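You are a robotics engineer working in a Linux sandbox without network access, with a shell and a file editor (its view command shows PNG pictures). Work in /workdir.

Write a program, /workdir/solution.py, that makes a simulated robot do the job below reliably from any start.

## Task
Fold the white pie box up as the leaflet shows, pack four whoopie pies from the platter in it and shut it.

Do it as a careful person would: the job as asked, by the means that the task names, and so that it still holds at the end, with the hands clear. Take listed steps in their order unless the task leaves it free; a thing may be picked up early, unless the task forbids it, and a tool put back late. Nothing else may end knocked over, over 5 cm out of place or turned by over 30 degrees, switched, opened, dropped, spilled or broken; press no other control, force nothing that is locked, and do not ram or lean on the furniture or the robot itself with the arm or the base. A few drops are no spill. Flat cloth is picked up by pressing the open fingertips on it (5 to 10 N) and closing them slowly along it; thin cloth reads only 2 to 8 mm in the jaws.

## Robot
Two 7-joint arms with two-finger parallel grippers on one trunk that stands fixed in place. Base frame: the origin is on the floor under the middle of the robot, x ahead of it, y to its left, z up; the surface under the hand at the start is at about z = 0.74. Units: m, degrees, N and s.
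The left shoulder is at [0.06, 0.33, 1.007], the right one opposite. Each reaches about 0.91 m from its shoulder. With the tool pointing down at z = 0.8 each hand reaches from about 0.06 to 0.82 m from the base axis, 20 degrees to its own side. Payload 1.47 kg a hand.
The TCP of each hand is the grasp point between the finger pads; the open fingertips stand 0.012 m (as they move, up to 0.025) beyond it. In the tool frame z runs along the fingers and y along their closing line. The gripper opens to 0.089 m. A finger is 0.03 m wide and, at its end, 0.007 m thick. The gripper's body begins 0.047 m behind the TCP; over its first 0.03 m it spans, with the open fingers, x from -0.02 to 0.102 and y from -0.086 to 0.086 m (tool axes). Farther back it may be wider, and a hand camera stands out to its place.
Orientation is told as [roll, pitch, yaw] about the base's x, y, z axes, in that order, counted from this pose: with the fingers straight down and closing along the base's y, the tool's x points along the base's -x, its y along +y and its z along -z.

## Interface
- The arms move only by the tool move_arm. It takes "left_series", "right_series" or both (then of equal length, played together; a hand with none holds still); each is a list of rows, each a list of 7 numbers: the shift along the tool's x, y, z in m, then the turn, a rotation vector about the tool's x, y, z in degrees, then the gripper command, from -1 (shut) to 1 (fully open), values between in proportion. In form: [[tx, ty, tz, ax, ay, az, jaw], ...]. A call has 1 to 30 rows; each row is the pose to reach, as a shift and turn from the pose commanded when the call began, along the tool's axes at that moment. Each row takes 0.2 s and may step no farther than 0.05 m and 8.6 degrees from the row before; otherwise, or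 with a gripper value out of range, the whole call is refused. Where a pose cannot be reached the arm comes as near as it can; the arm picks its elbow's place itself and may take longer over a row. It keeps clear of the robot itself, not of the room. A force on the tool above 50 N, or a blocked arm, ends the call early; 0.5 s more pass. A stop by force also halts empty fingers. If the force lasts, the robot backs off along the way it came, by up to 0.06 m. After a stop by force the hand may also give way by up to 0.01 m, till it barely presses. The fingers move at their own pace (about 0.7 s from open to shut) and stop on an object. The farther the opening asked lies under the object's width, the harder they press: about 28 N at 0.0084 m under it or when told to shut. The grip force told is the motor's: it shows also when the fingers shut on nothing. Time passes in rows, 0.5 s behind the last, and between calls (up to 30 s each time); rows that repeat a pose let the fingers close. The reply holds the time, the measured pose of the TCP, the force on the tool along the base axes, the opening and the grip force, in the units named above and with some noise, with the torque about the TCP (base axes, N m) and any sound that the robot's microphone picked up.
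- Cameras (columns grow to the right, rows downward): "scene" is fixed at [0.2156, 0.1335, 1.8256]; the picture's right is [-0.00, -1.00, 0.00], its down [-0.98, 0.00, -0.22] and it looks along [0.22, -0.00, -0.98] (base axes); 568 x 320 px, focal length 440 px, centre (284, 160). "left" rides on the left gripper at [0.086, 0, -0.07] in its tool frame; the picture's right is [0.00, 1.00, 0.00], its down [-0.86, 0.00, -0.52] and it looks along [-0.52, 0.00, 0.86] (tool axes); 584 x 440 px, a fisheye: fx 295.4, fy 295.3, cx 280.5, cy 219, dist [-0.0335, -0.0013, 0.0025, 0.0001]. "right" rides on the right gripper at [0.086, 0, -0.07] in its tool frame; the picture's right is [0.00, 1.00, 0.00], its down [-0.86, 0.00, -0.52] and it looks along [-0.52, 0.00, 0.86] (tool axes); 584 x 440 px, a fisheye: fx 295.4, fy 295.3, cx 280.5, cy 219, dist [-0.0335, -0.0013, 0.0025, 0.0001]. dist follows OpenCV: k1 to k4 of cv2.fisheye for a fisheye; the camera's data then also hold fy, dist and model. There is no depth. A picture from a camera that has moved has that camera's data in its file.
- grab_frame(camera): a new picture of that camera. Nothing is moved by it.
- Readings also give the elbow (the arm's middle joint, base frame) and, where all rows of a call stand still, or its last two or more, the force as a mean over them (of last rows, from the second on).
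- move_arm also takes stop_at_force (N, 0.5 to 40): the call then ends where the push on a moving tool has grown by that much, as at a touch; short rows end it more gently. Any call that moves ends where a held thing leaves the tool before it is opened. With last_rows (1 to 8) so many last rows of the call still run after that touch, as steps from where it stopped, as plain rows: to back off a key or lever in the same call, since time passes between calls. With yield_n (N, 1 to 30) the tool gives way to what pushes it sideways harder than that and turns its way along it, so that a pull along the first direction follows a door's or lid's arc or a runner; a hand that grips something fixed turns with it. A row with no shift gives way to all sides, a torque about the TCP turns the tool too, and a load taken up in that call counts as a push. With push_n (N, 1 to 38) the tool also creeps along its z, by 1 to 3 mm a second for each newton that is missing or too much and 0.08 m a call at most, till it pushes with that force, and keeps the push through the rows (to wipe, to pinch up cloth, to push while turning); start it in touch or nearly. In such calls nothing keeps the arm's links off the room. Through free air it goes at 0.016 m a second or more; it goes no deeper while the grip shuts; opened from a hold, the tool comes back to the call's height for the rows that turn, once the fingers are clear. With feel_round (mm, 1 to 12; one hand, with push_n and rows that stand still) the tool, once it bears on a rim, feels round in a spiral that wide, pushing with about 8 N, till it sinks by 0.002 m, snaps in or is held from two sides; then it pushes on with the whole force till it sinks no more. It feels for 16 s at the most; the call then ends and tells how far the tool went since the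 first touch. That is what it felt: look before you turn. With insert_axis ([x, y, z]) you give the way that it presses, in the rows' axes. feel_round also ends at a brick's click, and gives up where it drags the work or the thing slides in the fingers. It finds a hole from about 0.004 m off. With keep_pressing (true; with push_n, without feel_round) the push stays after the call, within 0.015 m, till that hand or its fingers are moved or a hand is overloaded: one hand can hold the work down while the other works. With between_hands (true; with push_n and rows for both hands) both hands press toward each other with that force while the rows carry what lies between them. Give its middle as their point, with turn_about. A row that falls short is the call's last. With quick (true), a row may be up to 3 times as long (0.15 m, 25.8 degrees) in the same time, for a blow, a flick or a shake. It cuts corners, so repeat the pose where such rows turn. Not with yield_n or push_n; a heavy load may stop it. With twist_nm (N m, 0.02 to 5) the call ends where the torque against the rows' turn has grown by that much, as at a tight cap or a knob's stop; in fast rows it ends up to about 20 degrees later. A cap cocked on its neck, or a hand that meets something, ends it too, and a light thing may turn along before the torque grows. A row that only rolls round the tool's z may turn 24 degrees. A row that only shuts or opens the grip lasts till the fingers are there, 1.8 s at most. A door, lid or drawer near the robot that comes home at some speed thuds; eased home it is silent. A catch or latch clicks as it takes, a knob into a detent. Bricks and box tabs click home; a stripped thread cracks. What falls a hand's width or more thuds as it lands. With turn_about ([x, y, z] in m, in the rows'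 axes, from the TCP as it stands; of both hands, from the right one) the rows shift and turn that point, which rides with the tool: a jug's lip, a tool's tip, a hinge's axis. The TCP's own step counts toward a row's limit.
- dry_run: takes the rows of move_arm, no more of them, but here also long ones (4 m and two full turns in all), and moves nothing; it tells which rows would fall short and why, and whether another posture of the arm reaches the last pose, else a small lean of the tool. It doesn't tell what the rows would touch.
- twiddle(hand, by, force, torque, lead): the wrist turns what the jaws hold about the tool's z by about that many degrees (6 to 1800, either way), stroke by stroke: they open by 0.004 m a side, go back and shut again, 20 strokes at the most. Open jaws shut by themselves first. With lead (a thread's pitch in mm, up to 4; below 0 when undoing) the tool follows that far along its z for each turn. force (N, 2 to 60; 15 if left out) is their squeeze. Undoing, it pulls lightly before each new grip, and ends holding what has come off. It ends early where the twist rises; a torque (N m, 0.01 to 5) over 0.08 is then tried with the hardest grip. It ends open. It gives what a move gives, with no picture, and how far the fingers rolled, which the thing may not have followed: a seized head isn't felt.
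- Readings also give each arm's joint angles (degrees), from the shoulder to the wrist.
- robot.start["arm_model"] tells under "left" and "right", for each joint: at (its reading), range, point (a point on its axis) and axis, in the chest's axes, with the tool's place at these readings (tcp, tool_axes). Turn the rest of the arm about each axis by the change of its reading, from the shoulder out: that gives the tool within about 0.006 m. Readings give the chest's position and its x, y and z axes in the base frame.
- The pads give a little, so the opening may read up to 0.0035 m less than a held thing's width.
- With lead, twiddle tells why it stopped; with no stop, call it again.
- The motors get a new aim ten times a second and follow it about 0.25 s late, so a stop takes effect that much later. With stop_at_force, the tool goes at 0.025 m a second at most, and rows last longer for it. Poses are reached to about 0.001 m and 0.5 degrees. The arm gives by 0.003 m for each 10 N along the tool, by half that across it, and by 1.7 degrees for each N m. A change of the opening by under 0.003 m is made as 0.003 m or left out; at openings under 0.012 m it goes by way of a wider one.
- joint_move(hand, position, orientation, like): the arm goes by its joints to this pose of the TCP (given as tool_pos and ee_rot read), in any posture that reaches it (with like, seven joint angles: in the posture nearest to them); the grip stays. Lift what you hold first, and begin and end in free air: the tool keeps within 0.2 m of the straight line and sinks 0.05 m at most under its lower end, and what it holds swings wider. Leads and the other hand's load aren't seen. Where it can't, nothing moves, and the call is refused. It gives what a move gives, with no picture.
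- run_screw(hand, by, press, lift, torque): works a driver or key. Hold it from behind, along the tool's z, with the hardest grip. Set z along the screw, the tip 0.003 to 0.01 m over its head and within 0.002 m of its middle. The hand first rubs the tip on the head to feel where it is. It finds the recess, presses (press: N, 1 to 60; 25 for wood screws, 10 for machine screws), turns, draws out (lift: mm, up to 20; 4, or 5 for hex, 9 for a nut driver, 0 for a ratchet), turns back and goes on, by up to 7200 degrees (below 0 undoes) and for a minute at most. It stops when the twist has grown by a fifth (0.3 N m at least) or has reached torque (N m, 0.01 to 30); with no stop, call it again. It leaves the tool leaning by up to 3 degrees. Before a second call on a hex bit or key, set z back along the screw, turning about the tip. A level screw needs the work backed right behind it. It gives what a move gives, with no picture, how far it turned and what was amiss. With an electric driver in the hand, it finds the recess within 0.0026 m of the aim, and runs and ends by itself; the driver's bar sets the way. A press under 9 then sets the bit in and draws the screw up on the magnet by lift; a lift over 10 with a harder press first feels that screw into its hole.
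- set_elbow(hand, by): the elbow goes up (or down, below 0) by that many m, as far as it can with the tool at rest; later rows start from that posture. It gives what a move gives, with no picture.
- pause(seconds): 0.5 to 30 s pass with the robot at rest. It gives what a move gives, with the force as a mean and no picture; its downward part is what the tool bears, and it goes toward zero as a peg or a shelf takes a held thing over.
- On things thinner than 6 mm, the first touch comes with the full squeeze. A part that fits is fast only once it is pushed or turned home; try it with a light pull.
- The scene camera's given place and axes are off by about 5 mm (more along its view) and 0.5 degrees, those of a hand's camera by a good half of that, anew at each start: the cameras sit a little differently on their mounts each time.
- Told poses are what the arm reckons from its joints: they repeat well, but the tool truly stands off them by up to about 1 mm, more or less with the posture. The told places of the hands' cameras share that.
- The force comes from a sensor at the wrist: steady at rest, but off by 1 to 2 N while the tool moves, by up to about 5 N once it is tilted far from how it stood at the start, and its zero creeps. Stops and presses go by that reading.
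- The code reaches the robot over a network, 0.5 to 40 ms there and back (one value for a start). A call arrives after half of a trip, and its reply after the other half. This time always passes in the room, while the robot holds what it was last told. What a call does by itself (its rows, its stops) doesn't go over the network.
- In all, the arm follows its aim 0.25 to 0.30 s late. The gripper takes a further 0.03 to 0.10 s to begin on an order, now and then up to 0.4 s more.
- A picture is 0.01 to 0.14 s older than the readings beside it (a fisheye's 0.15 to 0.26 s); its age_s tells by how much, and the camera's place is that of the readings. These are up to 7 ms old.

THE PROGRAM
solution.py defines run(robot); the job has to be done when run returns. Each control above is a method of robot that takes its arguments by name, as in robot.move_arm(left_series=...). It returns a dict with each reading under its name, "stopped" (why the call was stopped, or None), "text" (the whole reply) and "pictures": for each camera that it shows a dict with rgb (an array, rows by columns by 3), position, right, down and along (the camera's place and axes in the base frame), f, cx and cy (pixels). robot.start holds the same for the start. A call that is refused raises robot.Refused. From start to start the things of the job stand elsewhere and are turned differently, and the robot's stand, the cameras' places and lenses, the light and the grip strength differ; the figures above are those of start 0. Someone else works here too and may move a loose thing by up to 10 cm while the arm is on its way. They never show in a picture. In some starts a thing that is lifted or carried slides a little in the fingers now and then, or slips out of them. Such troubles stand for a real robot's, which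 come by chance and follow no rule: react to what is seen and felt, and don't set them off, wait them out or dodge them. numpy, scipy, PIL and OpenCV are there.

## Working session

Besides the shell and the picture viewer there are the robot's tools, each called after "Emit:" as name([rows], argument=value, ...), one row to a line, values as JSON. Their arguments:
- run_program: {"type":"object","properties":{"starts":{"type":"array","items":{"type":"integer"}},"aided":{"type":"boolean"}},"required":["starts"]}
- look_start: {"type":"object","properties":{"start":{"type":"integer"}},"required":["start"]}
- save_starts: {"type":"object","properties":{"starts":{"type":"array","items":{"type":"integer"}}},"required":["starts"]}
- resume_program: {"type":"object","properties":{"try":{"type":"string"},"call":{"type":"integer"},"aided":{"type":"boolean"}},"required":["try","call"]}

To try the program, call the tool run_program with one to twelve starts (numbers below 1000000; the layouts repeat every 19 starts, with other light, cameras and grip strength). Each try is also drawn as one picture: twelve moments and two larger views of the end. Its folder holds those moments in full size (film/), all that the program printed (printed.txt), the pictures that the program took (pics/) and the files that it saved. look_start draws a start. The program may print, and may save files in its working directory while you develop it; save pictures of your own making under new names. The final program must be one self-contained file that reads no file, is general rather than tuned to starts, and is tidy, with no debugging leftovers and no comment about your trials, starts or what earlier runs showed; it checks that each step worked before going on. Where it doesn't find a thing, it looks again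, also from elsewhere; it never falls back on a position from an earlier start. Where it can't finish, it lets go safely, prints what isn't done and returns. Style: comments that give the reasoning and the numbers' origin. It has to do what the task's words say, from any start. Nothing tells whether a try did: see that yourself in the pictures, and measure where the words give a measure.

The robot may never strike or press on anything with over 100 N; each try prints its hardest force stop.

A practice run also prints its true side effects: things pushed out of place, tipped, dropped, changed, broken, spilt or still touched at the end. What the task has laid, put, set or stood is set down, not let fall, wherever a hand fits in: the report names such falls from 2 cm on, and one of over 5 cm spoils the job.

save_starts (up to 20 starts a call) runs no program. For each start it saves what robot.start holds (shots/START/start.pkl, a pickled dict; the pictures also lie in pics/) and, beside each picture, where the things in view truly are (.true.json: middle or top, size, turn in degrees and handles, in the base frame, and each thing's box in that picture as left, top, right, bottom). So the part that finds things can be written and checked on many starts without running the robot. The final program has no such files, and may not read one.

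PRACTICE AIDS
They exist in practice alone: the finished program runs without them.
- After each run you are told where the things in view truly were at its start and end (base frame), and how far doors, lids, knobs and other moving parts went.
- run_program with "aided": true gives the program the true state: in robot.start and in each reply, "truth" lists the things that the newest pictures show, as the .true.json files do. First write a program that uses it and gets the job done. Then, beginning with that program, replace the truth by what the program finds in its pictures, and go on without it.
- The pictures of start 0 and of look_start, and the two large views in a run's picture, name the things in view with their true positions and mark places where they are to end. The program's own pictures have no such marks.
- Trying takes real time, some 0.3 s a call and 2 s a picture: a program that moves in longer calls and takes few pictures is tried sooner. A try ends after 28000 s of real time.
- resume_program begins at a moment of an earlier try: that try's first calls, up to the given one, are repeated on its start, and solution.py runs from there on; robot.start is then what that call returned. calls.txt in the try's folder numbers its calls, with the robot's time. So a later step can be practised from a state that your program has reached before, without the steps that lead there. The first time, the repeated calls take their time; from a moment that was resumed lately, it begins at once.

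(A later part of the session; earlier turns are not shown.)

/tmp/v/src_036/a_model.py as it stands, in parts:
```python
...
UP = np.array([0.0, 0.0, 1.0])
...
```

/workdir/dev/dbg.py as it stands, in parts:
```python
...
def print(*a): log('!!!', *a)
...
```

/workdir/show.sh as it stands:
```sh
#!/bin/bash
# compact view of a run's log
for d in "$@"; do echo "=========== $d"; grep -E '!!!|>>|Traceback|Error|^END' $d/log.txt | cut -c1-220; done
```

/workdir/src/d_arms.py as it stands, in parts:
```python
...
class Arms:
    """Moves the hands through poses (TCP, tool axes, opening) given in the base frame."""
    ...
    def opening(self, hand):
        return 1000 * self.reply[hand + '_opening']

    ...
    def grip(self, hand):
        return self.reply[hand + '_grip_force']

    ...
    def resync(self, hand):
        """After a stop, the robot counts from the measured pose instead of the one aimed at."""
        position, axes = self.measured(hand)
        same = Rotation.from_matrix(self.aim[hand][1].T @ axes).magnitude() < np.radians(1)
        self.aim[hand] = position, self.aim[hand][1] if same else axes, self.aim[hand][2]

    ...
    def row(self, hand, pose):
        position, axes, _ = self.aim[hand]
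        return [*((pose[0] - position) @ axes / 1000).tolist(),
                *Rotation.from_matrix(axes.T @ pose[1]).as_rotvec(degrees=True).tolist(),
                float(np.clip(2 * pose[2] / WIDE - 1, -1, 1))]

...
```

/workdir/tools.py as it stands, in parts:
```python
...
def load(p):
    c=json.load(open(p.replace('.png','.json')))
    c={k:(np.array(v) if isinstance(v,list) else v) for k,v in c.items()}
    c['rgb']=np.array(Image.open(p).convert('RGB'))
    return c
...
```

```bash
cd /workdir; ./show.sh runs/037_* | cut -c1-170 | grep -v 'heard: click'; awk '/== pack_pie/{c++} c>=1' runs/037_start1/log.txt | cut -c1-260 | tail -n +44 | head -90
```

```text
=========== runs/037_start1
   >> 281 ['stopped in row 3 (right hand): the held thing left the tool; the commanded pose is now the measured one']
!!! While trying to pack four pies: the pie slipped out of the fingers.
   >> 311 ['stopped in row 3 (right hand): the held thing left the tool; the commanded pose is now the measured one']
!!! While trying to pack four pies: the pie slipped out of the fingers.
   >> 341 ['stopped in row 2 (right hand): the held thing left the tool; the commanded pose is now the measured one']
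!!! While trying to pack four pies: the pie is no longer where it was seen.
!!! While trying to pack four pies: the pie is no longer where it was seen.
!!! While trying to pack four pies: the pie is no longer where it was seen.
!!! While trying to pack four pies: the pie is no longer where it was seen.
!!! While trying to pack four pies: the pie is no longer where it was seen.
!!! While trying to pack four pies: the pie is no longer where it was seen.
!!! While trying to pack four pies: the pie is no longer where it was seen.
!!! Giving up: 12 tries to pack four pies failed. Not done: pack four pies, shut the lid.
END 409 632.8 {'flap': 44.9, 'far wing': 90.1, 'near wing': 92.0, 'lid': -1.1, 'wall top': 86.3, 'inner wall': 92.9, 'front wall': 89.4, 'near front ear': 89.6, 'far fron
=========== runs/037_start10
   >> 123 ['stopped in row 3 (right hand): the held thing left the tool; the commanded pose is now the measured one']
   >> 127 ['stopped in row 3 (right hand): the held thing left the tool; the commanded pose is now the measured one']
   >> 298 ['stopped in row 4 (right hand): the held thing left the tool; the commanded pose is now the measured one']
!!! The box is folded, holds four pies and is shut.
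END 378 608.4 {'wall top': 85.2, 'lid': 93.3, 'flap': 86.5, 'inner wall': 94.0, 'front wall': 89.5, 'near front ear': 89.6, 'back wall': 87.6, 'far back ear': 89.6, 'near
=========== runs/037_start11
   >> 125 ['stopped in row 3 (right hand): the held thing left the tool; the commanded pose is now the measured one']
   >> 128 ['stopped in row 5 (right hand): the held thing left the tool; the commanded pose is now the measured one']
   >> 286 ['stopped in row 4 (right hand): the held thing left the tool; the commanded pose is now the measured one']
   >> 305 ['stopped in row 2 (right hand): the held thing left the tool; the commanded pose is now the measured one']
   >> 306 ['stopped in row 2 (right hand): the held thing left the tool; the commanded pose is now the measured one']
!!! While trying to pack four pies: the pie slipped out of the fingers.
   >> 319 ['stopped in row 3 (right hand): the held thing left the tool; the commanded pose is now the measured one']
!!! While trying to pack four pies: the pie slipped out of the fingers.
   >> 349 ['stopped in row 2 (right hand): the held thing left the tool; the commanded pose is now the measured one']
!!! The box is folded, holds four pies and is shut.
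END 411 645.8 {'wall top': 85.7, 'lid': 92.5, 'flap': 87.2, 'inner wall': 93.4, 'front wall': 89.4, 'far front ear': 89.6, 'near front ear': 89.6, 'back wall': 87.5, 'nea
=========== runs/037_start13
   >> 125 ['stopped in row 3 (right hand): the held thing left the tool; the commanded pose is now the measured one']
!!! While trying to fold the back ears in: the box does not seem to be where it was seen.
   >> 325 ['stopped in row 4 (right hand): the held thing left the tool; the commanded pose is now the measured one']
!!! The box is folded, holds four pies and is shut.
END 388 633.1 {'wall top': 86.6, 'lid': 92.5, 'flap': 87.2, 'inner wall': 92.6, 'front wall': 89.4, 'far front ear': 89.6, 'near front ear': 89.6, 'back wall': 87.5, 'nea
=========== runs/037_start3
   >> 125 ['stopped in row 3 (right hand): the held thing left the tool; the commanded pose is now the measured one']
   >> 281 ['stopped in row 2 (right hand): the held thing left the tool; the commanded pose is now the measured one']
!!! While trying to pack four pies: the pie slipped out of the fingers.
   >> 294 ['stopped in row 4 (right hand): the held thing left the tool; the commanded pose is now the measured one']
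!!! The box is folded, holds four pies and is shut.
END 392 630.0 {'wall top': 83.7, 'lid': 92.7, 'flap': 87.0, 'inner wall': 95.5, 'front wall': 89.5, 'far front ear': 89.6, 'near front ear': 89.6, 'back wall': 87.6, 'nea
=========== runs/037_start4
!!! While trying to roll the front wall over the ears: the box does not seem to be where it was seen.
   >> 142 ['stopped in row 3 (right hand): the held thing left the tool; the commanded pose is now the measured one']
   >> 144 ['stopped in row 3 (right hand): the held thing left the tool; the commanded pose is now the measured one']
   >> 146 ['stopped in row 3 (right hand): the held thing left the tool; the commanded pose is now the measured one']
   >> 305 ['stopped in row 4 (right hand): the held thing left the tool; the commanded pose is now the measured one']
   >> 306 ['stopped in row 1 (right hand): the held thing left the tool; the commanded pose is now the measured one']
   >> 307 ['stopped in row 1 (right hand): the held thing left the tool; the commanded pose is now the measured one']
   >> 325 ['stopped in row 4 (right hand): the held thing left the tool; the commanded pose is now the measured one']
   >> 326 ['stopped in row 1 (right hand): the held thing left the tool; the commanded pose is now the measured one']
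   >> 344 ['stopped in row 4 (right hand): the held thing left the tool; the commanded pose is now the measured one']
   >> 345 ['stopped in row 1 (right hand): the held thing left the tool; the commanded pose is now the measured one']
!!! The box is folded, holds four pies and is shut.
END 408 665.5 {'wall top': 86.0, 'lid': 92.5, 'flap': 87.2, 'inner wall': 93.2, 'front wall': 89.4, 'far front ear': 89.6, 'near front ear': 89.6, 'back wall': 87.5, 'nea
=========== runs/037_start6
   >> 125 ['stopped in row 3 (right hand): the held thing left the tool; the commanded pose is now the measured one']
   >> 128 ['stopped in row 5 (right hand): the held thing left the tool; the commanded pose is now the measured one']
!!! The box is folded, holds four pies and is shut.
END 378 615.0 {'wall top': 86.8, 'lid': 92.7, 'flap': 87.0, 'inner wall': 92.3, 'front wall': 89.4, 'far front ear': 89.6, 'near front ear': 89.6, 'back wall': 87.5, 'far
=========== runs/037_start8
   >> 124 ['stopped in row 3 (right hand): the held thing left the tool; the commanded pose is now the measured one']
   >> 126 ['stopped in row 3 (right hand): the held thing left the tool; the commanded pose is now the measured one']
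   >> 129 ['stopped in row 4 (right hand): the held thing left the tool; the commanded pose is now the measured one']
!!! The box is folded, holds four pies and is shut.
END 385 621.1 {'wall top': 85.6, 'lid': 92.7, 'flap': 87.0, 'inner wall': 93.6, 'front wall': 89.5, 'far front ear': 89.6, 'near front ear': 89.6, 'back wall': 87.5, 'nea
   pies [([462, 170, 743], [0.6, -0.5, 0.0]), ([275, -371, 740], [-202.7, -185.3, -12.0]), ([478, -183, 752], [-0.1, 3.1, 0.0]), ([562, -232, 752], [3.1, -0.3, 0.0])]
== pack_pie call 316
     #317 t510 pack_pie:1161<carry_out:1279 | l [ -0.3 260.9 275.2] F[-0.5 -0.2 -0.2] w88.8 g0.0 j7 -141 e1289 
   pies [([462, 170, 743], [0.6, -0.5, 0.0]), ([275, -371, 740], [-202.7, -185.3, -12.0]), ([478, -183, 752], [-0.1, 3.1, 0.0]), ([562, -232, 752], [3.1, -0.3, 0.0])]
     #318 t512 pack_pie:1174<carry_out:1279 | r [  49.1 -316.5   74.6] F[ 0.6 -0.6 -0.2] w73.6 g0.0 j7 -118 e1291 
   pies [([478, -185, 752], [-0.1, 0.8, 0.0]), ([562, -232, 752], [2.5, -0.5, 0.0])]
     #320 t514 pack_pie:1184<carry_out:1279 | r [  49.1 -318.2   49.5] F[-0.  -0.6  0.3] w73.6 g0.0 j7 -120 e1286 
     #321 t516 pack_pie:1185<carry_out:1279 | r [  49.1 -318.    16.9] F[ 0.1 -0.4  0.5] w73.6 g0.1 j7 -122 e1276 
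     #322 t517 pack_pie:1188<carry_out:1279 | r [  48.8 -318.1   16.8] F[ 0.2 -0.5  0.1] w55.7 g0.0 j7 -122 e1278 
     #323 t519 pack_pie:1188<carry_out:1279 | r [  48.7 -318.2   16.9] F[ 0.3 -0.3 -0.1] w47.7 g2.4 j7 -122 e1278 
     #324 t520 pack_pie:1192<carry_out:1279 | r [  49.  -318.7   72.7] F[ 0.4 -0.2 -0.4] w47.7 g2.2 j7 -119 e1292 
     #325 t524 pack_pie:1193<carry_out:1279 | r [-36.4  37.4  73.4] F[ 0.1 -0.4  0. ] w47.7 g1.8 j7 -80 e1227 
     #326 t527 pack_pie:1194<carry_out:1279 | r [-36.3  36.9   9.3] F[ 0.1 -0.6 -0.2] w47.7 g2.6 j7 -80 e1205 
     #327 t528 pack_pie:1197<carry_out:1279 | r [-36.2  37.    9.3] F[ 0.3 -0.5  0.3] w64.0 g0.0 j7 -80 e1204 
     #328 t529 pack_pie:1198<carry_out:1279 | r [-36.9  36.4  90.9] F[-0.3  0.1  0.1] w64.0 g0.2 j7 -80 e1232 
#333 LOOK q 0.96 [425.1 132.3   0.7] err [0.1 2.  0.1] {} clicks 2 t532 [(36, 37, 17), (-36, 36, 17), (130, -366, 26), (173, -291, 26)] J [  33  -24  -26  132  -11   71 -132] [  45    8    0  100    0   72 -135]
   pies [([388, 164, 743], [-1.3, -3.8, 0.0]), ([461, 169, 743], [0.5, -0.5, 0.0]), ([275, -370, 740], [-284.4, -137.6, -12.0]), ([562, -232, 752], [2.9, -0.1, 0.0]), ([846, 411, 752], [384.7, 241.4, 9.0])]
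== pack_pie call 333
     #334 t534 pack_pie:1161<carry_out:1279 | l [  0.1 260.5 275.3] F[-0.  -0.4 -0.2] w88.8 g0.1 j7 -142 e1290 
   pies [([388, 164, 743], [-1.3, -3.8, 0.0]), ([461, 169, 743], [0.5, -0.5, 0.0]), ([275, -370, 740], [-284.4, -137.6, -12.0]), ([562, -232, 752], [2.9, -0.1, 0.0]), ([846, 411, 752], [384.7, 241.4, 9.0])]
     #335 t537 pack_pie:1174<carry_out:1279 | r [ 132.9 -365.4   74.7] F[ 0.5 -0.5 -0.1] w73.9 g0.0 j7 -131 e1268 
   pies [([559, -231, 752], [-0.2, 0.8, 0.0]), ([603, -158, 752], [1.0, -1.0, 0.0])]
     #337 t538 pack_pie:1184<carry_out:1279 | r [ 129.7 -365.3   49.9] F[ 0.3 -0.3  0.1] w73.9 g0.0 j7 -132 e1262 
     #338 t540 pack_pie:1185<carry_out:1279 | r [ 129.6 -365.3   16.7] F[-0.  -0.4  0.2] w73.9 g0.1 j7 -134 e1250 
     #339 t541 pack_pie:1188<carry_out:1279 | r [ 129.6 -365.3   16.4] F[ 0.5 -0.3  0.3] w56.0 g0.1 j7 -133 e1252 
     #340 t543 pack_pie:1188<carry_out:1279 | r [ 129.9 -365.2   16.4] F[ 0.4 -0.6 -0.1] w42.9 g15.3 j7 -133 e1252 
   >> 341 ['stopped in row 2 (right hand): the held thing left the tool; the commanded pose is now the measured one']
     #341 t544 pack_pie:1192<carry_out:1279 | r [ 129.3 -364.3   35.9] F[ 0.5 -0.  -0.4] w48.3 g6.4 j7 -132 e1259 
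     #342 t545 pack_pie:1192<carry_out:1279 | r [ 129.1 -365.4   71.2] F[ 0.3 -0.7 -0.4] w46.7 g2.0 j7 -131 e1270 
     #343 t548 pack_pie:1193<carry_out:1279 | r [ 34.8 -34.9  73.1] F[-0.  -0.4 -0.3] w46.7 g2.0 j7 -92 e1234 
     #344 t552 pack_pie:1194<carry_out:1279 | r [ 34.8 -34.5  11.1] F[-0.  -0.5  0.2] w46.7 g2.3 j7 -93 e1212 
     #345 t553 pack_pie:1197<carry_out:1279 | r [ 34.9 -34.5  11.3] F[ 0.2 -0.5  0.3] w63.7 g0.0 j7 -93 e1210 
     #346 t554 pack_pie:1198<carry_out:1279 | r [ 35.2 -35.9  89.3] F[ 0.3 -0.4  0. ] w63.7 g0.1 j7 -92 e1237 
#351 LOOK q 0.95 [425.2 132.3   0.7] err [0.2 2.  0.1] {} clicks 2 t557 [(36, 37, 17), (-36, 36, 17), (35, -36, 17), (173, -291, 26)] J [  33  -24  -26  131  -11   71 -133] [  48    9   -3  100    1   72 -135]
   pies [([389, 166, 743], [-0.5, -2.1, 0.0]), ([461, 97, 743], [-0.4, -0.5, 0.0]), ([461, 170, 743], [0.4, -0.3, 0.0]), ([276, -369, 740], [-326.4, -212.0, -12.0])]
== pack_pie call 351
     #352 t559 pack_pie:1161<carry_out:1279 | l [  0.5 260.  275.3] F[-0.4 -0.6 -0.3] w88.8 g0.0 j7 -142 e1290 
   pies [([389, 166, 743], [-0.5, -2.1, 0.0]), ([461, 97, 743], [-0.4, -0.5, 0.0]), ([461, 170, 743], [0.4, -0.3, 0.0]), ([276, -369, 740], [-326.4, -212.0, -12.0])]
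     #353 t563 pack_pie:1174<carry_out:1279 | r [-154.4 -500.3   73.9] F[ 0.7 -0.2 -0.5] w73.6 g0.1 j7 -126 e1242 
   pies []
!!! While trying to pack four pies: the pie is no longer where it was seen.
#359 LOOK q 0.94 [425.2 132.4   0.7] err [0.2 2.1 0.1] {} clicks 2 t569 [(36, 37, 17), (-36, 36, 17), (35, -36, 17), (173, -291, 26)] J [  32  -24  -25  132  -11   71 -133] [  44    9    2  100    0   72 -135]
   pies [([388, 164, 743], [-1.4, -3.9, 0.0]), ([461, 169, 743], [0.5, -0.5, 0.0]), ([461, 97, 743], [-0.4, -0.5, 0.0]), ([274, -367, 740], [-327.9, -210.1, -12.0])]
== pack_pie call 359
     #360 t571 pack_pie:1161<carry_out:1279 | l [ -0.  259.8 275.3] F[-0.3  0.2 -0.1] w88.8 g0.0 j7 -142 e1290 
   pies [([388, 164, 743], [-1.4, -3.9, 0.0]), ([461, 169, 743], [0.5, -0.5, 0.0]), ([461, 97, 743], [-0.4, -0.5, 0.0]), ([274, -367, 740], [-327.9, -210.1, -12.0])]
     #361 t575 pack_pie:1174<carry_out:1279 | r [-155.9 -499.    73.8] F[ 0.5 -0.3 -0.4] w73.6 g0.0 j7 -129 e1246 
   pies []
!!! While trying to pack four pies: the pie is no longer where it was seen.
#367 LOOK q 0.94 [425.3 132.4   0.7] err [0.3 2.1 0.1] {} clicks 2 t580 [(36, 37, 17), (-36, 36, 17), (35, -36, 17), (173, -292, 26)] J [  32  -24  -25  132  -11   71 -133] [  40    9    6  100   -1   72 -134]
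   pies [([389, 167, 743], [-0.1, -1.4, 0.0]), ([461, 97, 743], [0.1, -0.3, 0.0]), ([461, 170, 743], [0.5, -0.4, 0.0]), ([275, -370, 740], [-327.0, -212.9, -12.0])]
== pack_pie call 367
     #368 t582 pack_pie:1161<carry_out:1279 | l [ -0.2 260.6 275.5] F[-0.1  0.1 -0.5] w88.8 g0.0 j7 -142 e1290 
   pies [([389, 167, 743], [-0.1, -1.4, 0.0]), ([461, 97, 743], [0.1, -0.3, 0.0]), ([461, 170, 743], [0.5, -0.4, 0.0]), ([275, -370, 740], [-327.0, -212.9, -12.0])]
     #369 t585 pack_pie:1174<carry_out:1279 | r [-155.4 -501.9   74.1] F[ 0.8 -0.4 -0.5] w73.6 g0.0 j7 -133 e1253 
   pies []
!!! While trying to pack four pies: the pie is no longer where it was seen.
#375 LOOK q 0.94 [425.3 132.5   0.7] err [0.3 2.2 0.1] {} clicks 2 t590 [(36, 37, 17), (-36, 36, 17), (35, -36, 17), (173, -292, 26)] J [  31  -24  -24  132  -11   71 -133] [  34    9   12  100   -2   72 -134]
   pies [([389, 167, 743], [-0.4, -1.2, 0.0]), ([460, 96, 743], [-1.1, -0.7, 0.0]), ([462, 170, 743], [0.5, 0.2, 0.0]), ([275, -367, 740], [-327.1, -210.1, -12.0])]
== pack_pie call 375
     #376 t591 pack_pie:1161<carry_out:1279 | l [ -0.4 260.2 275.5] F[-0.1 -0.6 -0.8] w88.8 g0.0 j7 -143 e1291 
   pies [([389, 167, 743], [-0.4, -1.2, 0.0]), ([460, 96, 743], [-1.1, -0.7, 0.0]), ([462, 170, 743], [0.5, 0.2, 0.0]), ([275, -367, 740], [-327.1, -210.1, -12.0])]
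     #377 t595 pack_pie:1174<carry_out:1279 | r [-155.4 -498.9   73.8] F[ 0.5 -0.4 -0.2] w73.6 g0.0 j7 -136 e1257 
   pies []
!!! While trying to pack four pies: the pie is no longer where it was seen.
#383 LOOK q 0.94 [425.2 132.4   0.7] err [0.2 2.1 0.1] {} clicks 2 t600 [(36, 37, 17), (-36, 36, 17), (35, -36, 17), (173, -291, 26)] J [  31  -24  -24  131  -10   71 -134] [  27    9   20  100   -3   72 -132]
   pies [([389, 167, 743], [0.1, -1.2, 0.0]), ([461, 96, 743], [-0.1, -0.6, 0.0]), ([462, 169, 743], [0.5, -0.7, 0.0]), ([275, -370, 740], [-327.1, -213.3, -12.0])]
== pack_pie call 383
     #384 t601 pack_pie:1161<carry_out:1279 | l [ -0.5 261.  276. ] F[-0.2 -0.4 -0.2] w88.8 g0.2 j7 -142 e1289 
   pies [([389, 167, 743], [0.1, -1.2, 0.0]), ([461, 96, 743], [-0.1, -0.6, 0.0]), ([462, 169, 743], [0.5, -0.7, 0.0]), ([275, -370, 740], [-327.1, -213.3, -12.0])]
     #385 t605 pack_pie:1174<carry_out:1279 | r [-155.4 -501.8   74.4] F[ 0.9 -0.5 -0.3] w74.4 g0.1 j7 -141 e1259 
   pies []
!!! While trying to pack four pies: the pie is no longer where it was seen.
#391 LOOK q 0.95 [425.  132.5   0.7] err [0.  2.1 0.1] {} clicks 2 t610 [(36, 37, 17), (-36, 36, 17), (36, -36, 17), (174, -291, 26)] J [  32  -24  -26  132  -11   71 -133] [  19   10   29  100   -5   72 -131]
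   pies [([388, 165, 743], [-0.8, -3.2, 0.0]), ([460, 96, 743], [-0.6, -0.7, 0.0]), ([461, 169, 743], [0.5, -0.6, 0.0]), ([276, -370, 740], [-326.2, -212.7, -12.0])]
== pack_pie call 391
     #392 t612 pack_pie:1161<carry_out:1279 | l [ -0.1 260.4 275.3] F[-0.5 -0.2 -0.2] w88.8 g0.1 j7 -142 e1290 
   pies [([388, 165, 743], [-0.8, -3.2, 0.0]), ([460, 96, 743], [-0.6, -0.7, 0.0]), ([461, 169, 743], [0.5, -0.6, 0.0]), ([276, -370, 740], [-326.2, -212.7, -12.0])]
     #393 t615 pack_pie:1174<carry_out:1279 | r [-153.6 -502.2   74.2] F[ 0.8 -0.6 -0.4] w74.4 g0.0 j7 -145 e1261 
   pies []
!!! While trying to pack four pies: the pie is no longer where it was seen.
   jm 397 right t622 [  46.    9.   -0.  100.    0.   72. -134.] elbow 1.2879 err [ 0.2  0.4 -0.3]
#400 LOOK q 0.94 [425.3 132.6   0.7] err [0.3 2.2 0.1] {} clicks 2 t622 [(36, 37, 17), (-36, 36, 17), (35, -36, 17), (173, -292, 26)] J [  32  -24  -25  132  -11   71 -133] [  46    9    0  100    0   72 -134]
   pies [([389, 167, 743], [0.1, -1.4, 0.0]), ([461, 97, 743], [-0.4, -0.5, 0.0]), ([462, 170, 743], [0.6, -0.4, 0.0]), ([274, -368, 740], [-328.0, -210.6, -12.0])]
== pack_pie call 400
     #401 t624 pack_pie:1161<carry_out:1279 | l [ -0.2 261.1 275.1] F[-0.1 -0.2 -0.1] w88.8 g0.2 j7 -142 e1290 
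   pies [([389, 167, 743], [0.1, -1.4, 0.0]), ([461, 97, 743], [-0.4, -0.5, 0.0]), ([462, 170, 743], [0.6, -0.4, 0.0]), ([274, -368, 740], [-328.0, -210.6, -12.0])]
     #402 t627 pack_pie:1174<carry_out:1279 | r [-157.5 -497.6   75.2] F[ 0.8 -0.5 -0.3] w73.9 g0.1 j7 -127 e1242 
   pies []
!!! While trying to pack four pies: the pie is no longer where it was seen.
```

```bash
cd /workdir && for s in 1 3 4 11 10; do echo "== $s"; grep -E 'pack_pie:11(88|92|93|94)|>> (2[7-9]|3)|!!!|let_go' runs/037_start$s/log.txt | sed -E 's/<carry_out:[0-9]+//; s/ j7.*//; s/; the commanded.*//' | grep -v 'no longer' | cut -c1-130 | head -44; done
```

```text
== 1
     #279 t463 pack_pie:1188 | r [  93.  -244.1   16.9] F[ 0.3 -0.5  0.3] w56.0 g0.1
     #280 t465 pack_pie:1188 | r [  93.5 -243.8   16.5] F[ 0.4 -0.5  0.1] w47.2 g1.7
   >> 281 ['stopped in row 3 (right hand): the held thing left the tool
     #281 t466 pack_pie:1192 | r [  93.1 -243.7   72.4] F[ 0.1 -0.6  0.2] w46.1 g0.0
!!! While trying to pack four pies: the pie slipped out of the fingers.
     #292 t478 pack_pie:1188 | r [ 108.2 -222.8   16.9] F[ 0.  -0.3  0.3] w56.0 g0.1
     #293 t480 pack_pie:1188 | r [ 108.  -222.8   17.2] F[ 0.3 -0.6  0.4] w47.7 g1.2
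     #294 t482 pack_pie:1192 | r [ 107.4 -223.4   72.7] F[ 0.1 -0.6 -0.1] w47.7 g1.9
     #295 t484 pack_pie:1193 | r [35.5 37.4 72.5] F[ 0.2 -0.8  0. ] w47.7 g1.9
     #296 t487 pack_pie:1194 | r [36.  37.8  8.3] F[ 0.2 -0.5  0.1] w47.7 g2.1
     #309 t502 pack_pie:1188 | r [  50.5 -317.9   17. ] F[ 0.1 -0.5  0.1] w56.0 g0.1
     #310 t504 pack_pie:1188 | r [  50.6 -317.8   16.7] F[ 0.4 -0.4  0.1] w47.2 g1.8
   >> 311 ['stopped in row 3 (right hand): the held thing left the tool
     #311 t505 pack_pie:1192 | r [  49.8 -317.7   67.9] F[-0.2 -0.4  0.3] w46.7 g0.1
!!! While trying to pack four pies: the pie slipped out of the fingers.
     #322 t517 pack_pie:1188 | r [  48.8 -318.1   16.8] F[ 0.2 -0.5  0.1] w55.7 g0.0
     #323 t519 pack_pie:1188 | r [  48.7 -318.2   16.9] F[ 0.3 -0.3 -0.1] w47.7 g2.4
     #324 t520 pack_pie:1192 | r [  49.  -318.7   72.7] F[ 0.4 -0.2 -0.4] w47.7 g2.2
     #325 t524 pack_pie:1193 | r [-36.4  37.4  73.4] F[ 0.1 -0.4  0. ] w47.7 g1.8
     #326 t527 pack_pie:1194 | r [-36.3  36.9   9.3] F[ 0.1 -0.6 -0.2] w47.7 g2.6
     #339 t541 pack_pie:1188 | r [ 129.6 -365.3   16.4] F[ 0.5 -0.3  0.3] w56.0 g0.1
     #340 t543 pack_pie:1188 | r [ 129.9 -365.2   16.4] F[ 0.4 -0.6 -0.1] w42.9 g15.3
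   >> 341 ['stopped in row 2 (right hand): the held thing left the tool
     #341 t544 pack_pie:1192 | r [ 129.3 -364.3   35.9] F[ 0.5 -0.  -0.4] w48.3 g6.4
     #342 t545 pack_pie:1192 | r [ 129.1 -365.4   71.2] F[ 0.3 -0.7 -0.4] w46.7 g2.0
     #343 t548 pack_pie:1193 | r [ 34.8 -34.9  73.1] F[-0.  -0.4 -0.3] w46.7 g2.0
     #344 t552 pack_pie:1194 | r [ 34.8 -34.5  11.1] F[-0.  -0.5  0.2] w46.7 g2.3
!!! Giving up: 12 tries to pack four pies failed. Not done: pack four pies, shut the lid.
== 3
     #279 t463 pack_pie:1188 | r [  -7.9 -336.8   16.9] F[-0.1 -0.9  0.1] w56.0 g0.1
     #280 t465 pack_pie:1188 | r [  -7.1 -336.3   16.4] F[-0.2 -0.9  0.2] w43.2 g16.4
   >> 281 ['stopped in row 2 (right hand): the held thing left the tool
     #281 t466 pack_pie:1192 | r [  -7.6 -336.6   41.2] F[ 0.  -0.7 -0.1] w47.6 g1.0
     #282 t467 pack_pie:1192 | r [  -7.6 -336.4   72.3] F[ 0.1 -1.  -0.1] w46.0 g0.1
!!! While trying to pack four pies: the pie slipped out of the fingers.
     #293 t480 pack_pie:1188 | r [ -12.3 -340.8   17. ] F[-0.  -0.9  0. ] w56.0 g0.1
   >> 294 ['stopped in row 4 (right hand): the held thing left the tool
     #294 t482 pack_pie:1188 | r [ -12.  -340.5   17.9] F[-0.1 -0.9  0.1] w48.8 g7.3
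     #295 t483 pack_pie:1188 | r [ -11.9 -340.5   17.5] F[-0.4 -1.   2.1] w47.6 g3.0
     #296 t484 pack_pie:1192 | r [ -12.9 -340.9   72.6] F[ 0.1 -1.  -0.5] w47.6 g2.7
     #297 t488 pack_pie:1193 | r [36.9 37.2 72.1] F[-0.1 -1.1  0.1] w47.6 g2.6
     #298 t491 pack_pie:1194 | r [37.1 36.6  8.3] F[ 0.1 -0.9  0.1] w47.6 g1.6
     #311 t506 pack_pie:1188 | r [ -78.8 -385.2   16.6] F[ 0.  -1.2 -0. ] w56.0 g0.1
     #312 t508 pack_pie:1188 | r [ -78.7 -385.1   17.8] F[ 0.1 -1.3  0.2] w48.4 g0.1
     #313 t509 pack_pie:1188 | r [ -78.7 -385.1   17.6] F[-0.1 -1.3  1.1] w45.2 g3.1
     #314 t510 pack_pie:1192 | r [ -79.2 -385.1   72.2] F[-0.1 -1.1 -0.5] w45.2 g3.3
     #315 t514 pack_pie:1193 | r [-36.6  38.   71.8] F[-0.2 -0.9 -0.2] w45.2 g3.1
     #316 t518 pack_pie:1194 | r [-36.   37.9   8.3] F[ 0.2 -0.8  0.3] w45.2 g3.4
     #329 t532 pack_pie:1188 | r [  42.2 -413.3   17.3] F[-0.  -1.2  0.1] w55.6 g0.1
     #330 t534 pack_pie:1188 | r [  42.9 -413.2   17.7] F[-0.1 -1.3 -0.1] w48.0 g2.7
     #331 t535 pack_pie:1192 | r [  42.5 -413.    72.6] F[-0.2 -1.3 -0.3] w48.0 g2.3
     #332 t538 pack_pie:1193 | r [ 35.2 -35.3  72. ] F[ 0.  -1.4 -0.4] w48.0 g2.9
     #333 t542 pack_pie:1194 | r [ 35.1 -36.1   7.6] F[ 0.  -1.1  0.2] w48.0 g2.3
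     #346 t557 pack_pie:1188 | r [ -26.5 -460.5   17.5] F[-0.1 -1.2  0.1] w55.6 g0.1
     #347 t558 pack_pie:1188 | r [ -26.2 -460.2   17.1] F[-0.1 -1.2 -0. ] w48.0 g2.8
     #348 t559 pack_pie:1192 | r [ -27.  -460.5   72.6] F[-0.1 -1.4 -0.4] w48.0 g2.9
     #349 t563 pack_pie:1193 | r [-35.3 -34.   72.4] F[ 0.  -1.2 -0.3] w48.0 g2.2
     #350 t566 pack_pie:1194 | r [-35.6 -34.1   8.3] F[ 0.  -1.3 -0.3] w48.0 g2.6
!!! The box is folded, holds four pies and is shut.
== 4
!!! While trying to roll the front wall over the ears: the box does not seem to be where it was seen.
     #304 t508 pack_pie:1188 | r [   2.4 -263.5   14.7] F[0.2 0.5 0. ] w55.5 g0.1
   >> 305 ['stopped in row 4 (right hand): the held thing left the tool
     #305 t510 pack_pie:1188 | r [   2.2 -263.7   15.8] F[0.1 0.4 0.2] w48.7 g9.4
   >> 306 ['stopped in row 1 (right hand): the held thing left the tool
     #306 t511 pack_pie:1188 | r [   2.1 -262.3   17.8] F[-0.2  0.1  0.8] w48.7 g5.4
   >> 307 ['stopped in row 1 (right hand): the held thing left the tool
     #307 t512 pack_pie:1188 | r [   2.8 -263.5   17.4] F[-0.1  0.1  0. ] w49.6 g7.7
     #308 t513 pack_pie:1188 | r [   2.8 -263.5   17.1] F[-0.   0.4 -0.1] w47.1 g3.4
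     #309 t514 pack_pie:1192 | r [   2.6 -263.    72. ] F[ 0.1  0.4 -0.4] w46.8 g3.0
     #310 t517 pack_pie:1193 | r [35.4 36.4 73.3] F[-0.2  1.1  0.4] w46.8 g3.0
     #311 t521 pack_pie:1194 | r [35.5 37.1  9. ] F[ 0.4  0.2 -0.2] w46.8 g3.0
     #324 t536 pack_pie:1188 | r [  80.5 -298.8   17.1] F[-0.   0.6  0.4] w55.5 g0.1
   >> 325 ['stopped in row 4 (right hand): the held thing left the tool
     #325 t538 pack_pie:1188 | r [  80.6 -298.6   17.5] F[-0.   0.7  0.4] w47.1 g6.6
   >> 326 ['stopped in row 1 (right hand): the held thing left the tool
     #326 t538 pack_pie:1188 | r [  80.5 -299.8   16.9] F[-0.   0.6 -0.4] w48.0 g1.9
     #327 t540 pack_pie:1188 | r [  80.8 -298.8   17.2] F[-0.3  0.6  0.2] w48.0 g4.4
     #328 t541 pack_pie:1192 | r [  80.1 -299.4   71.7] F[ 0.1  0.4 -0.2] w47.7 g1.4
     #329 t544 pack_pie:1193 | r [-36.1  37.4  73.4] F[-0.2  0.3 -0.3] w47.7 g1.8
     #330 t547 pack_pie:1194 | r [-35.6  37.    8.5] F[ 0.1  0.2 -0.4] w47.7 g2.0
     #343 t564 pack_pie:1188 | r [ -36.3 -347.3   16.5] F[-0.3  0.3  0.2] w56.1 g0.1
   >> 344 ['stopped in row 4 (right hand): the held thing left the tool
     #344 t566 pack_pie:1188 | r [ -36.2 -346.9   17.4] F[-0.1  0.5 -0. ] w49.3 g0.8
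   >> 345 ['stopped in row 1 (right hand): the held thing left the tool
     #345 t567 pack_pie:1188 | r [ -36.1 -346.8   17.3] F[-0.6  0.8  1.2] w47.7 g3.0
     #346 t568 pack_pie:1188 | r [ -36.1 -346.8   17.2] F[-0.6  0.7  1.6] w47.1 g2.5
     #347 t569 pack_pie:1192 | r [ -35.8 -347.5   71.5] F[-0.4  0.7 -0.3] w47.1 g2.2
     #348 t572 pack_pie:1193 | r [ 36.2 -35.5  72.6] F[-0.2  0.5 -0.1] w47.1 g2.2
     #349 t576 pack_pie:1194 | r [ 36.2 -35.4   8.2] F[-0.   0.3  0.1] w47.1 g1.1
     #362 t592 pack_pie:1188 | r [  42.2 -382.7   16. ] F[-0.1  0.3 -0.2] w56.1 g0.1
     #363 t593 pack_pie:1188 | r [  42.2 -382.6   16.5] F[-0.3  0.4  0. ] w45.9 g3.5
     #364 t594 pack_pie:1192 | r [  41.8 -382.4   71.6] F[-0.   0.5  0.1] w45.9 g3.1
     #365 t598 pack_pie:1193 | r [-36.  -34.7  71.9] F[-0.1  0.3 -0.4] w45.9 g3.3
     #366 t601 pack_pie:1194 | r [-35.4 -35.2   8.7] F[-0.3  0.5 -0.1] w45.9 g3.3
!!! The box is folded, holds four pies and is shut.
== 11
     #285 t467 pack_pie:1188 | r [ 119.4 -266.7   17.2] F[ 0.5  0.1 -0.2] w56.0 g0.0
   >> 286 ['stopped in row 4 (right hand): the held thing left the tool
     #286 t469 pack_pie:1188 | r [ 119.4 -266.6   17.7] F[ 0.5  0.1 -0.1] w47.9 g3.7
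     #287 t470 pack_pie:1188 | r [ 119.8 -267.    17.7] F[0.2 0.8 1.1] w47.6 g2.5
     #288 t471 pack_pie:1192 | r [ 119.8 -267.1   71.7] F[ 0.3  0.1 -1.1] w47.6 g3.3
     #289 t474 pack_pie:1193 | r [36.  37.4 71.2] F[ 0.6 -0.2 -0.5] w47.6 g2.7
     #290 t478 pack_pie:1194 | r [36.1 37.1  8.4] F[ 0.7  0.1 -0.1] w47.6 g2.6
     #303 t492 pack_pie:1188 | r [  66.5 -335.7   17.8] F[ 0.7  0.1 -0.4] w56.0 g0.0
     #304 t494 pack_pie:1188 | r [  66.6 -335.8   17.4] F[ 0.5  0.1 -0.5] w42.3 g12.3
   >> 305 ['stopped in row 2 (right hand): the held thing left the tool
     #305 t495 pack_pie:1192 | r [  67.2 -335.6   42. ] F[ 0.5  0.  -1. ] w47.3 g3.1
   >> 306 ['stopped in row 2 (right hand): the held thing left the tool
     #306 t496 pack_pie:1192 | r [  66.5 -335.5   72.4] F[ 0.5  0.2 -0.7] w46.9 g0.2
!!! While trying to pack four pies: the pie slipped out of the fingers.
     #317 t509 pack_pie:1188 | r [  65.6 -336.5   16.9] F[ 0.2 -0.  -0.5] w56.0 g0.1
     #318 t511 pack_pie:1188 | r [  65.5 -336.5   16.8] F[ 0.3  0.  -0.6] w46.9 g10.2
   >> 319 ['stopped in row 3 (right hand): the held thing left the tool
     #319 t512 pack_pie:1192 | r [  64.7 -336.2   59. ] F[ 0.4 -0.1 -0.7] w46.9 g0.0
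!!! While trying to pack four pies: the pie slipped out of the fingers.
     #330 t524 pack_pie:1188 | r [  64.7 -336.3   17.1] F[ 0.4 -0.  -0.2] w55.6 g0.0
     #331 t526 pack_pie:1188 | r [  64.6 -336.6   16.5] F[ 0.4 -0.  -0.3] w47.6 g1.8
     #332 t527 pack_pie:1192 | r [  64.2 -336.8   72.3] F[ 0.5 -0.2 -0.4] w47.6 g1.4
     #333 t530 pack_pie:1193 | r [-35.7  37.8  70.6] F[ 0.3  0.  -0.8] w47.6 g1.9
     #334 t533 pack_pie:1194 | r [-35.   37.2   7.2] F[ 0.5 -0.5  0.2] w47.6 g1.5
     #347 t548 pack_pie:1188 | r [ 192.9 -324.4   17.3] F[ 0.3 -0.1 -0.2] w56.0 g0.1
     #348 t550 pack_pie:1188 | r [ 192.9 -324.5   16.9] F[ 0.3 -0.  -0.5] w44.1 g15.6
   >> 349 ['stopped in row 2 (right hand): the held thing left the tool
     #349 t551 pack_pie:1192 | r [ 192.4 -324.5   41. ] F[ 0.3 -0.2 -0.8] w47.9 g3.9
     #350 t552 pack_pie:1192 | r [ 191.8 -324.5   72. ] F[ 0.4 -0.4 -0.8] w47.6 g2.8
     #351 t555 pack_pie:1193 | r [ 35.7 -34.6  71. ] F[ 0.4  0.1 -0.6] w47.6 g2.2
     #352 t558 pack_pie:1194 | r [ 36.1 -35.   17.3] F[-0.   0.1 -0.5] w47.6 g2.7
     #365 t572 pack_pie:1188 | r [ 138.5 -392.2   18.6] F[-0.1 -0.  -0.4] w56.0 g0.0
     #366 t574 pack_pie:1188 | r [ 138.2 -392.1   18.6] F[ 0.1 -0.  -0.4] w47.6 g1.8
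     #367 t575 pack_pie:1192 | r [ 139.  -392.6   74. ] F[ 0.4  0.  -0.3] w47.6 g1.8
     #368 t579 pack_pie:1193 | r [-36.3 -34.6  72.3] F[-0.   0.2 -0.7] w47.6 g1.9
     #369 t582 pack_pie:1194 | r [-35.8 -35.2   9.4] F[-0.2 -0.   0. ] w47.6 g1.8
!!! The box is folded, holds four pies and is shut.
== 10
     #280 t460 pack_pie:1188 | r [  10.9 -348.2   16.6] F[-0.1 -0.4 -0.2] w55.7 g0.0
     #281 t461 pack_pie:1188 | r [  10.8 -347.9   17.3] F[-0.5 -0.6 -0.3] w47.6 g3.4
     #282 t462 pack_pie:1192 | r [  11.5 -348.6   72.4] F[-0.2 -0.6 -0.1] w47.6 g2.8
     #283 t466 pack_pie:1193 | r [35.7 37.6 72.3] F[-0.3  0.1 -0.2] w47.6 g2.5
     #284 t469 pack_pie:1194 | r [35.5 37.6  8.4] F[-0.2 -0.4 -0.5] w47.6 g3.0
     #297 t484 pack_pie:1188 | r [  93.7 -390.4   16. ] F[-0.1 -0.3 -0.1] w56.0 g0.0
   >> 298 ['stopped in row 4 (right hand): the held thing left the tool
     #298 t486 pack_pie:1188 | r [  93.5 -390.5   17.2] F[-0.2 -0.2  0. ] w49.3 g1.0
     #299 t487 pack_pie:1188 | r [  92.9 -389.8   17.1] F[-0.1 -0.1  0.3] w47.3 g2.6
     #300 t488 pack_pie:1192 | r [  92.9 -389.3   71.9] F[-0.4 -0.6 -0.6] w47.3 g2.1
     #301 t492 pack_pie:1193 | r [-36.7  37.1  72.5] F[-0.6 -0.3 -0.3] w47.3 g2.2
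     #302 t495 pack_pie:1194 | r [-37.8  37.2   8.2] F[-0.1 -0.1  0.2] w47.3 g2.4
     #315 t511 pack_pie:1188 | r [ -27.4 -425.3   17.5] F[-0.5 -0.2 -0.5] w55.7 g0.2
     #316 t513 pack_pie:1188 | r [ -27.5 -425.5   17.1] F[-0.4 -0.1 -0.4] w47.9 g3.3
     #317 t514 pack_pie:1192 | r [ -27.5 -425.9   72.7] F[-0.1 -0.1 -1. ] w47.9 g2.8
     #318 t518 pack_pie:1193 | r [ 36.3 -35.4  71.6] F[-0.6 -0.4 -0.3] w47.9 g2.7
     #319 t521 pack_pie:1194 | r [ 36.5 -35.3   8.7] F[-0.3 -0.5  0.1] w47.9 g3.3
     #332 t537 pack_pie:1188 | r [  53.7 -467.1   17. ] F[-0.6 -0.4 -0.4] w56.3 g0.1
     #333 t538 pack_pie:1188 | r [  54.1 -466.5   17.3] F[-0.4 -0.2 -0.3] w47.9 g2.9
     #334 t539 pack_pie:1192 | r [  54.2 -466.8   72.5] F[-0.1 -0.8 -0.6] w47.9 g2.9
     #335 t543 pack_pie:1193 | r [-36.5 -34.5  71.8] F[-0.4 -0.1 -0.4] w47.9 g2.8
     #336 t546 pack_pie:1194 | r [-36.4 -34.9   8.3] F[-0.1 -0.3 -0.5] w47.9 g3.0
!!! The box is folded, holds four pies and is shut.
```

```bash
cd /workdir && ls runs/037_start4; grep -rli 'dent' runs/*/*.txt 2>/dev/null | head; sed -n '300,310p' runs/037_start4/calls.txt | cut -c1-200; ls dev; grep -h 'whoopie' -A0 shots/0/pics/000_scene.true.json | head -3; python3 -c "
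import json;t=json.load(open('shots/0/pics/000_right.true.json'));t=t['things'] if isinstance(t,dict) else t
print([x for x in t if 'whoopie' in x['name']][0])"
```

```text
calls.txt
film
film.png
log.txt
pics
printed.txt
solution.py
views.pkl
300 503.6 s move_arm
301 503.7 s grab_frame
302 504.9 s move_arm
303 506.9 s move_arm
304 508.3 s move_arm
305 510.0 s move_arm
306 511.1 s move_arm
307 512.5 s move_arm
308 513.2 s move_arm
309 514.4 s move_arm
310 517.4 s move_arm
aided.py
dbg.py
e1.py
e2.py
e3.py
kin.py
lib0.py
lib1.py
r.py
r0.py
s1.py
s2.py
tv.py
{"time_s": 0.0, "things": [{"name": "white pie box", "centre": [0.443, 0.244, 0.741], "size": [0.183, 0.193, 0.003], "yaw": -5.0, "tilt": 0, "foot_top_z": [0.74, 0.743], "box": [198, 138, 278, 205]}, {"name": "whoopie pie", "centre": [0.549, -0.105, 0.766], "size": [0.054, 0.054, 0.028], "yaw": 172.0, "tilt": 0, "foot_top_z": [0.752, 0.78], "box": [369, 110, 391, 131]}, {"name": "white pie box inside", "top": [0.443, 0.246, 0.743], "size": [0.156, 0.156], "yaw": -5.0}, {"name": "whoopie pie", "centre": [0.598, -0.183, 0.766], "size": [0.054, 0.054, 0.028], "yaw": 102.0, "tilt": 0, "foot_top_z": [0.752, 0.78], "box": [400, 91, 422, 113]}, {"name": "whoopie pie", "centre": [0.476, -0.151, 0.766], "size": [0.054, 0.054, 0.028], "yaw": -118.0, "tilt": 0, "foot_top_z": [0.752, 0.78], "box": [390, 138, 412, 160]}, {"name": "whoopie pie", "centre": [0.525, -0.229, 0.766], "size": [0.054, 0.054, 0.028], "yaw": 32.0, "tilt": 0, "foot_top_z": [0.752, 0.78], "box": [419, 119, 442, 140]}, {"name": "white pie box front wall", "centre": [0.431, 0.122, 0.741], "moves": "turns", "axis": [-1.0, 0.09, 0.0], "pivot": [0.434, 0.148, 0.741], "now": -0.0, "shut_open": [90.0, 0.0], "box": [276, 139, 302, 207]}, {"name": "white pie box wall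 top", "centre": [0.428, 0.093, 0.741], "moves": "turns", "axis": [-1.0, 0.09, 0.0], "pivot": [0.429, 0.097, 0.741], "now": -0.0, "shut_open": [90.0, 0.0], "box": [297, 139, 305, 205]}, {"name": "platter", "centre": [0.537, -0.167, 0.746], "size": [0.175, 0.19, 0.012], "yaw": 32.0, "tilt": 0, "foot_top_z": [0.74, 0.752], "box": [354, 81, 452, 175]}, {"name": "white pie box inner wall", "centre": [0.426, 0.065, 0.741], "handles": [[0.424, 0.048, 0.741]], "moves": "turns", "axis": [-1.0, 0.09, 0.0], "pivot": [0.428, 0.09, 0.741], "now": 0.0, "shut_open": [90.0, 0.0], "box": [299, 136, 325, 206]}, {"name": "white pie box right front ear", "centre": [0.548, 0.111, 0.741], "handles": [[0.541, 0.089, 0.741]], "moves": "turns", "axis": [-1.0, 0.09, 0.0], "pivot": [0.551, 0.14, 0.741], "now": -0.0, "shut_open": [90.0, 0.0]}, {"name": "white pie box left front ear", "centre": [0.315, 0.133, 0.741], "handles": [[0.323, 0.109, 0.741]], "moves": "turns", "axis": [-1.0, 0.09, 0.0], "pivot": [0.317, 0.162, 0.741], "now": -0.0, "shut_open": [90.0, 0.0], "box": [273, 205, 299, 226]}, {"name": "white pie box right side", "centre": [0.559, 0.233, 0.741], "moves": "turns", "axis": [-0.09, -1.0, 0.0], "pivot": [0.534, 0.235, 0.741], "now": 0.0, "shut_open": [90.0, 0.0]}, {"name": "white pie box left side", "centre": [0.326, 0.255, 0.741], "moves": "turns", "axis": [0.09, 1.0, 0.0], "pivot": [0.352, 0.253, 0.741], "now": 0.0, "shut_open": [90.0, 0.0], "box": [199, 197, 275, 225]}, {"name": "white pie box back wall", "centre": [0.454, 0.366, 0.741], "moves": "turns", "axis": [1.0, -0.09, 0.0], "pivot": [0.452, 0.34, 0.741], "now": -0.0, "shut_open": [90.0, 0.0], "box": [181, 134, 206, 197]}, {"name": "leaflet", "centre": [0.745, 0.223, 0.873], "size": [0.42, 0.193, 0.265], "yaw": -92.0, "tilt":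 0, "foot_top_z": [0.74, 1.005], "box": [149, 0, 340, 88]}]}
{'name': 'whoopie pie', 'centre': [0.549, -0.105, 0.766], 'size': [0.054, 0.054, 0.028], 'yaw': 172.0, 'tilt': 0, 'foot_top_z': [0.752, 0.78], 'box': [336, 215, 375, 252]}
```

```bash
cd /workdir && cat > dev/g1.py <<'E'

def run(robot):
    a = Arms(robot); out = open('log.txt', 'w')
    P, A, _ = a.aim[R]
    def call(ws, dz=0):
        rows = [a.row(R, (P + dz * UP, A, w)) for w in ws]
        a.reply = r = robot.move_arm(right_series=rows)
        a.aim[R] = (P + dz * UP, A, ws[-1])
        if r['stopped']: a.resync(R)
        return '%.1f/%.1f%s' % (a.opening(R), a.grip(R), '!' if r['stopped'] else '')
    S = {'A': [[56]*4, [47]*4, [47], [47]],
         'B': [[56]*4, [53, 50, 47], [47], [47]],
         'C': [[56]*2, [52]*2, [48.5]*2, [48.5], [45.3]*2, [45.3]],
         'D': [[56]*2, [49]*4, [49], [49]]}
    for k in range(5):
        for n, seq in S.items():
            out.write(n + ' ' + ' '.join(call(ws) for ws in seq) + ' t%.0f\n' % a.reply['time_s']); out.flush()
            call([66, 66])
E
cat src/a_model.py src/b_vision.py src/c_ground.py src/d_arms.py dev/g1.py > solution.py
```

```text
(no output)
```

Emit:
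resume_program(try="037_start4", call=303, aided=true)

```text
start 4: the program ran to its end; ended at 645 s after 110 calls; force stops 0; side effects: none; picture: runs/038_start4/film.png
truly, at the start (base frame, m): white pie box middle [0.506, 0.218, 0.741], turned 0.0 degrees; whoopie pie middle [0.553, -0.17, 0.766], turned 115.0 degrees; white pie box inside top [0.506, 0.219, 0.743], turned 0.0 degrees; whoopie pie middle [0.436, -0.216, 0.766], turned -25.0 degrees; whoopie pie middle [0.514, -0.253, 0.766], turned 45.0 degrees; whoopie pie middle [0.475, -0.133, 0.766], turned -175.0 degrees; white pie box left side middle [0.389, 0.219, 0.741], turned to 0.0 degrees (shut 90.0, open 0.0); white pie box back wall middle [0.507, 0.34, 0.741], turned to -0.0 degrees (shut 90.0, open 0.0); white pie box front wall middle [0.505, 0.095, 0.741], turned to -0.0 degrees (shut 90.0, open 0.0); white pie box right side middle [0.624, 0.217, 0.741], turned to 0.0 degrees (shut 90.0, open 0.0); white pie box left back ear middle [0.39, 0.34, 0.741], turned to 0.0 degrees (shut 90.0, open 0.0); platter middle [0.494, -0.193, 0.746], turned -25.0 degrees; white pie box left front ear middle [0.388, 0.096, 0.741], turned to -0.0 degrees (shut 90.0, open 0.0); white pie box wall top middle [0.505, 0.066, 0.741], turned to -0.0 degrees (shut 90.0, open 0.0); white pie box right back ear middle [0.624, 0.338, 0.741], turned to 0.0 degrees (shut 90.0, open 0.0); white pie box inner wall middle [0.505, 0.038, 0.741], turned to 0.0 degrees (shut 90.0, open 0.0)
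truly, at the end (base frame, m): white pie box middle [0.473, 0.129, 0.741], turned 0.0 degrees; whoopie pie middle [0.556, -0.169, 0.766], turned 114.0 degrees; white pie box inside top [0.473, 0.13, 0.743], turned 0.0 degrees; whoopie pie middle [0.438, -0.214, 0.766], turned -26.0 degrees; whoopie pie middle [0.515, -0.252, 0.766], turned 44.0 degrees; whoopie pie middle [0.476, -0.135, 0.766], turned -174.0 degrees; platter middle [0.497, -0.192, 0.746], turned -26.0 degrees; white pie box front wall middle [0.473, 0.032, 0.767], turned to 89.4 degrees (shut 90.0, open 0.0); white pie box lid flap middle [0.474, 0.442, 0.865], turned to 45.2 degrees (shut 90.0, open 0.0); white pie box wall top middle [0.473, 0.035, 0.793], turned to 86.0 degrees (shut 90.0, open 0.0); white pie box inner wall middle [0.473, 0.039, 0.768], turned to 93.2 degrees (shut 90.0, open 0.0); white pie box right front ear middle [0.535, 0.035, 0.768], turned to 89.6 degrees (shut 90.0, open 0.0); white pie box left front ear middle [0.41, 0.036, 0.768], turned to 89.6 degrees (shut 90.0, open 0.0); white pie box right lid wing middle [0.561, 0.347, 0.825], turned to 90.6 degrees (shut 90.0, open 0.0); white pie box left lid wing middle [0.387, 0.348, 0.825], turned to 91.9 degrees (shut 90.0, open 0.0); white pie box lid middle [0.474, 0.353, 0.805], turned to -0.9 degrees (shut 90.0, open 0.0)
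truly, parts that move: white pie box left side turns from 90 (shut) to 0 (open) degrees: 0 at the start, 0 to 142.5 on the way, 89 at the end; white pie box back wall turns from 90 (shut) to 0 (open) degrees: -0 at the start, -0.4 to 76.8 on the way, 27 at the end; white pie box front wall turns from 90 (shut) to 0 (open) degrees: -0 at the start, -0 to 90.6 on the way, 89.4 at the end; white pie box right side turns from 90 (shut) to 0 (open) degrees: 0 at the start, 0 to 141.2 on the way, 89 at the end; white pie box left back ear turns from 90 (shut) to 0 (open) degrees: 0 at the start, -17.3 to 148.6 on the way, 83.7 at the end; white pie box left front ear turns from 90 (shut) to 0 (open) degrees: -0 at the start, -17.3 to 145.7 on the way, 89.6 at the end; white pie box wall top turns from 90 (shut) to 0 (open) degrees: -0 at the start, -0 to 97.5 on the way, 86 at the end; white pie box right back ear turns from 90 (shut) to 0 (open) degrees: 0 at the start, -13.8 to 150.4 on the way, 84.7 at the end
```

```bash
cd /workdir; d=$(ls -d runs/* | tail -1); echo $d; sort -s -k1,1 $d/log.txt
```

```text
runs/038_start4
A 56.1/0.7 48.0/4.3! 48.0/3.4 48.0/3.6 t513
A 56.1/0.0 48.0/1.4 48.0/1.6 48.0/1.5 t541
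A 56.4/0.1 48.4/4.0! 47.7/2.6 47.7/2.5 t567
A 56.1/0.0 48.0/2.1 48.0/1.9 48.0/2.7 t594
A 56.4/0.1 48.0/2.5! 47.7/1.7 47.7/1.6 t622
B 56.1/0.0 50.5/1.8! 48.0/4.4! 47.7/3.7 t520
B 55.5/0.1 45.6/3.9 45.6/3.2 45.6/4.1 t547
B 56.4/0.1 47.1/2.8 47.1/2.7 47.1/3.3 t573
B 55.5/0.1 48.0/1.2! 50.8/0.1 45.6/4.6 t600
B 56.1/0.0 49.6/0.1! 48.0/5.5 45.3/6.1 t630
C 56.1/0.1 52.4/0.5 49.3/2.5! 49.3/1.8 46.8/5.5 45.9/3.4 t530
C 56.1/0.1 52.4/0.7 47.7/1.9 47.1/2.1 48.0/7.9! 46.5/3.1 t555
C 55.5/0.1 52.1/0.3 49.6/3.8! 49.3/1.4 45.0/3.1 45.3/3.3 t582
C 56.1/0.0 52.1/0.9 49.3/1.9! 49.3/0.8 48.0/13.6 49.6/0.5 t610
C 56.4/0.0 52.4/0.1 48.4/2.1 48.4/1.4 45.6/3.2 45.6/3.1 t638
D 55.5/0.0 49.3/2.1 49.3/0.7 49.3/0.8 t535
D 56.1/0.1 49.6/0.9 49.6/1.5 49.6/1.5 t561
D 55.5/0.1 49.3/0.8 49.3/1.1 49.3/1.5 t588
D 56.1/0.1 48.7/1.0 48.7/0.9 48.7/0.9 t616
D 56.4/0.0 48.7/1.4 48.7/1.4 48.7/1.1 t644
```

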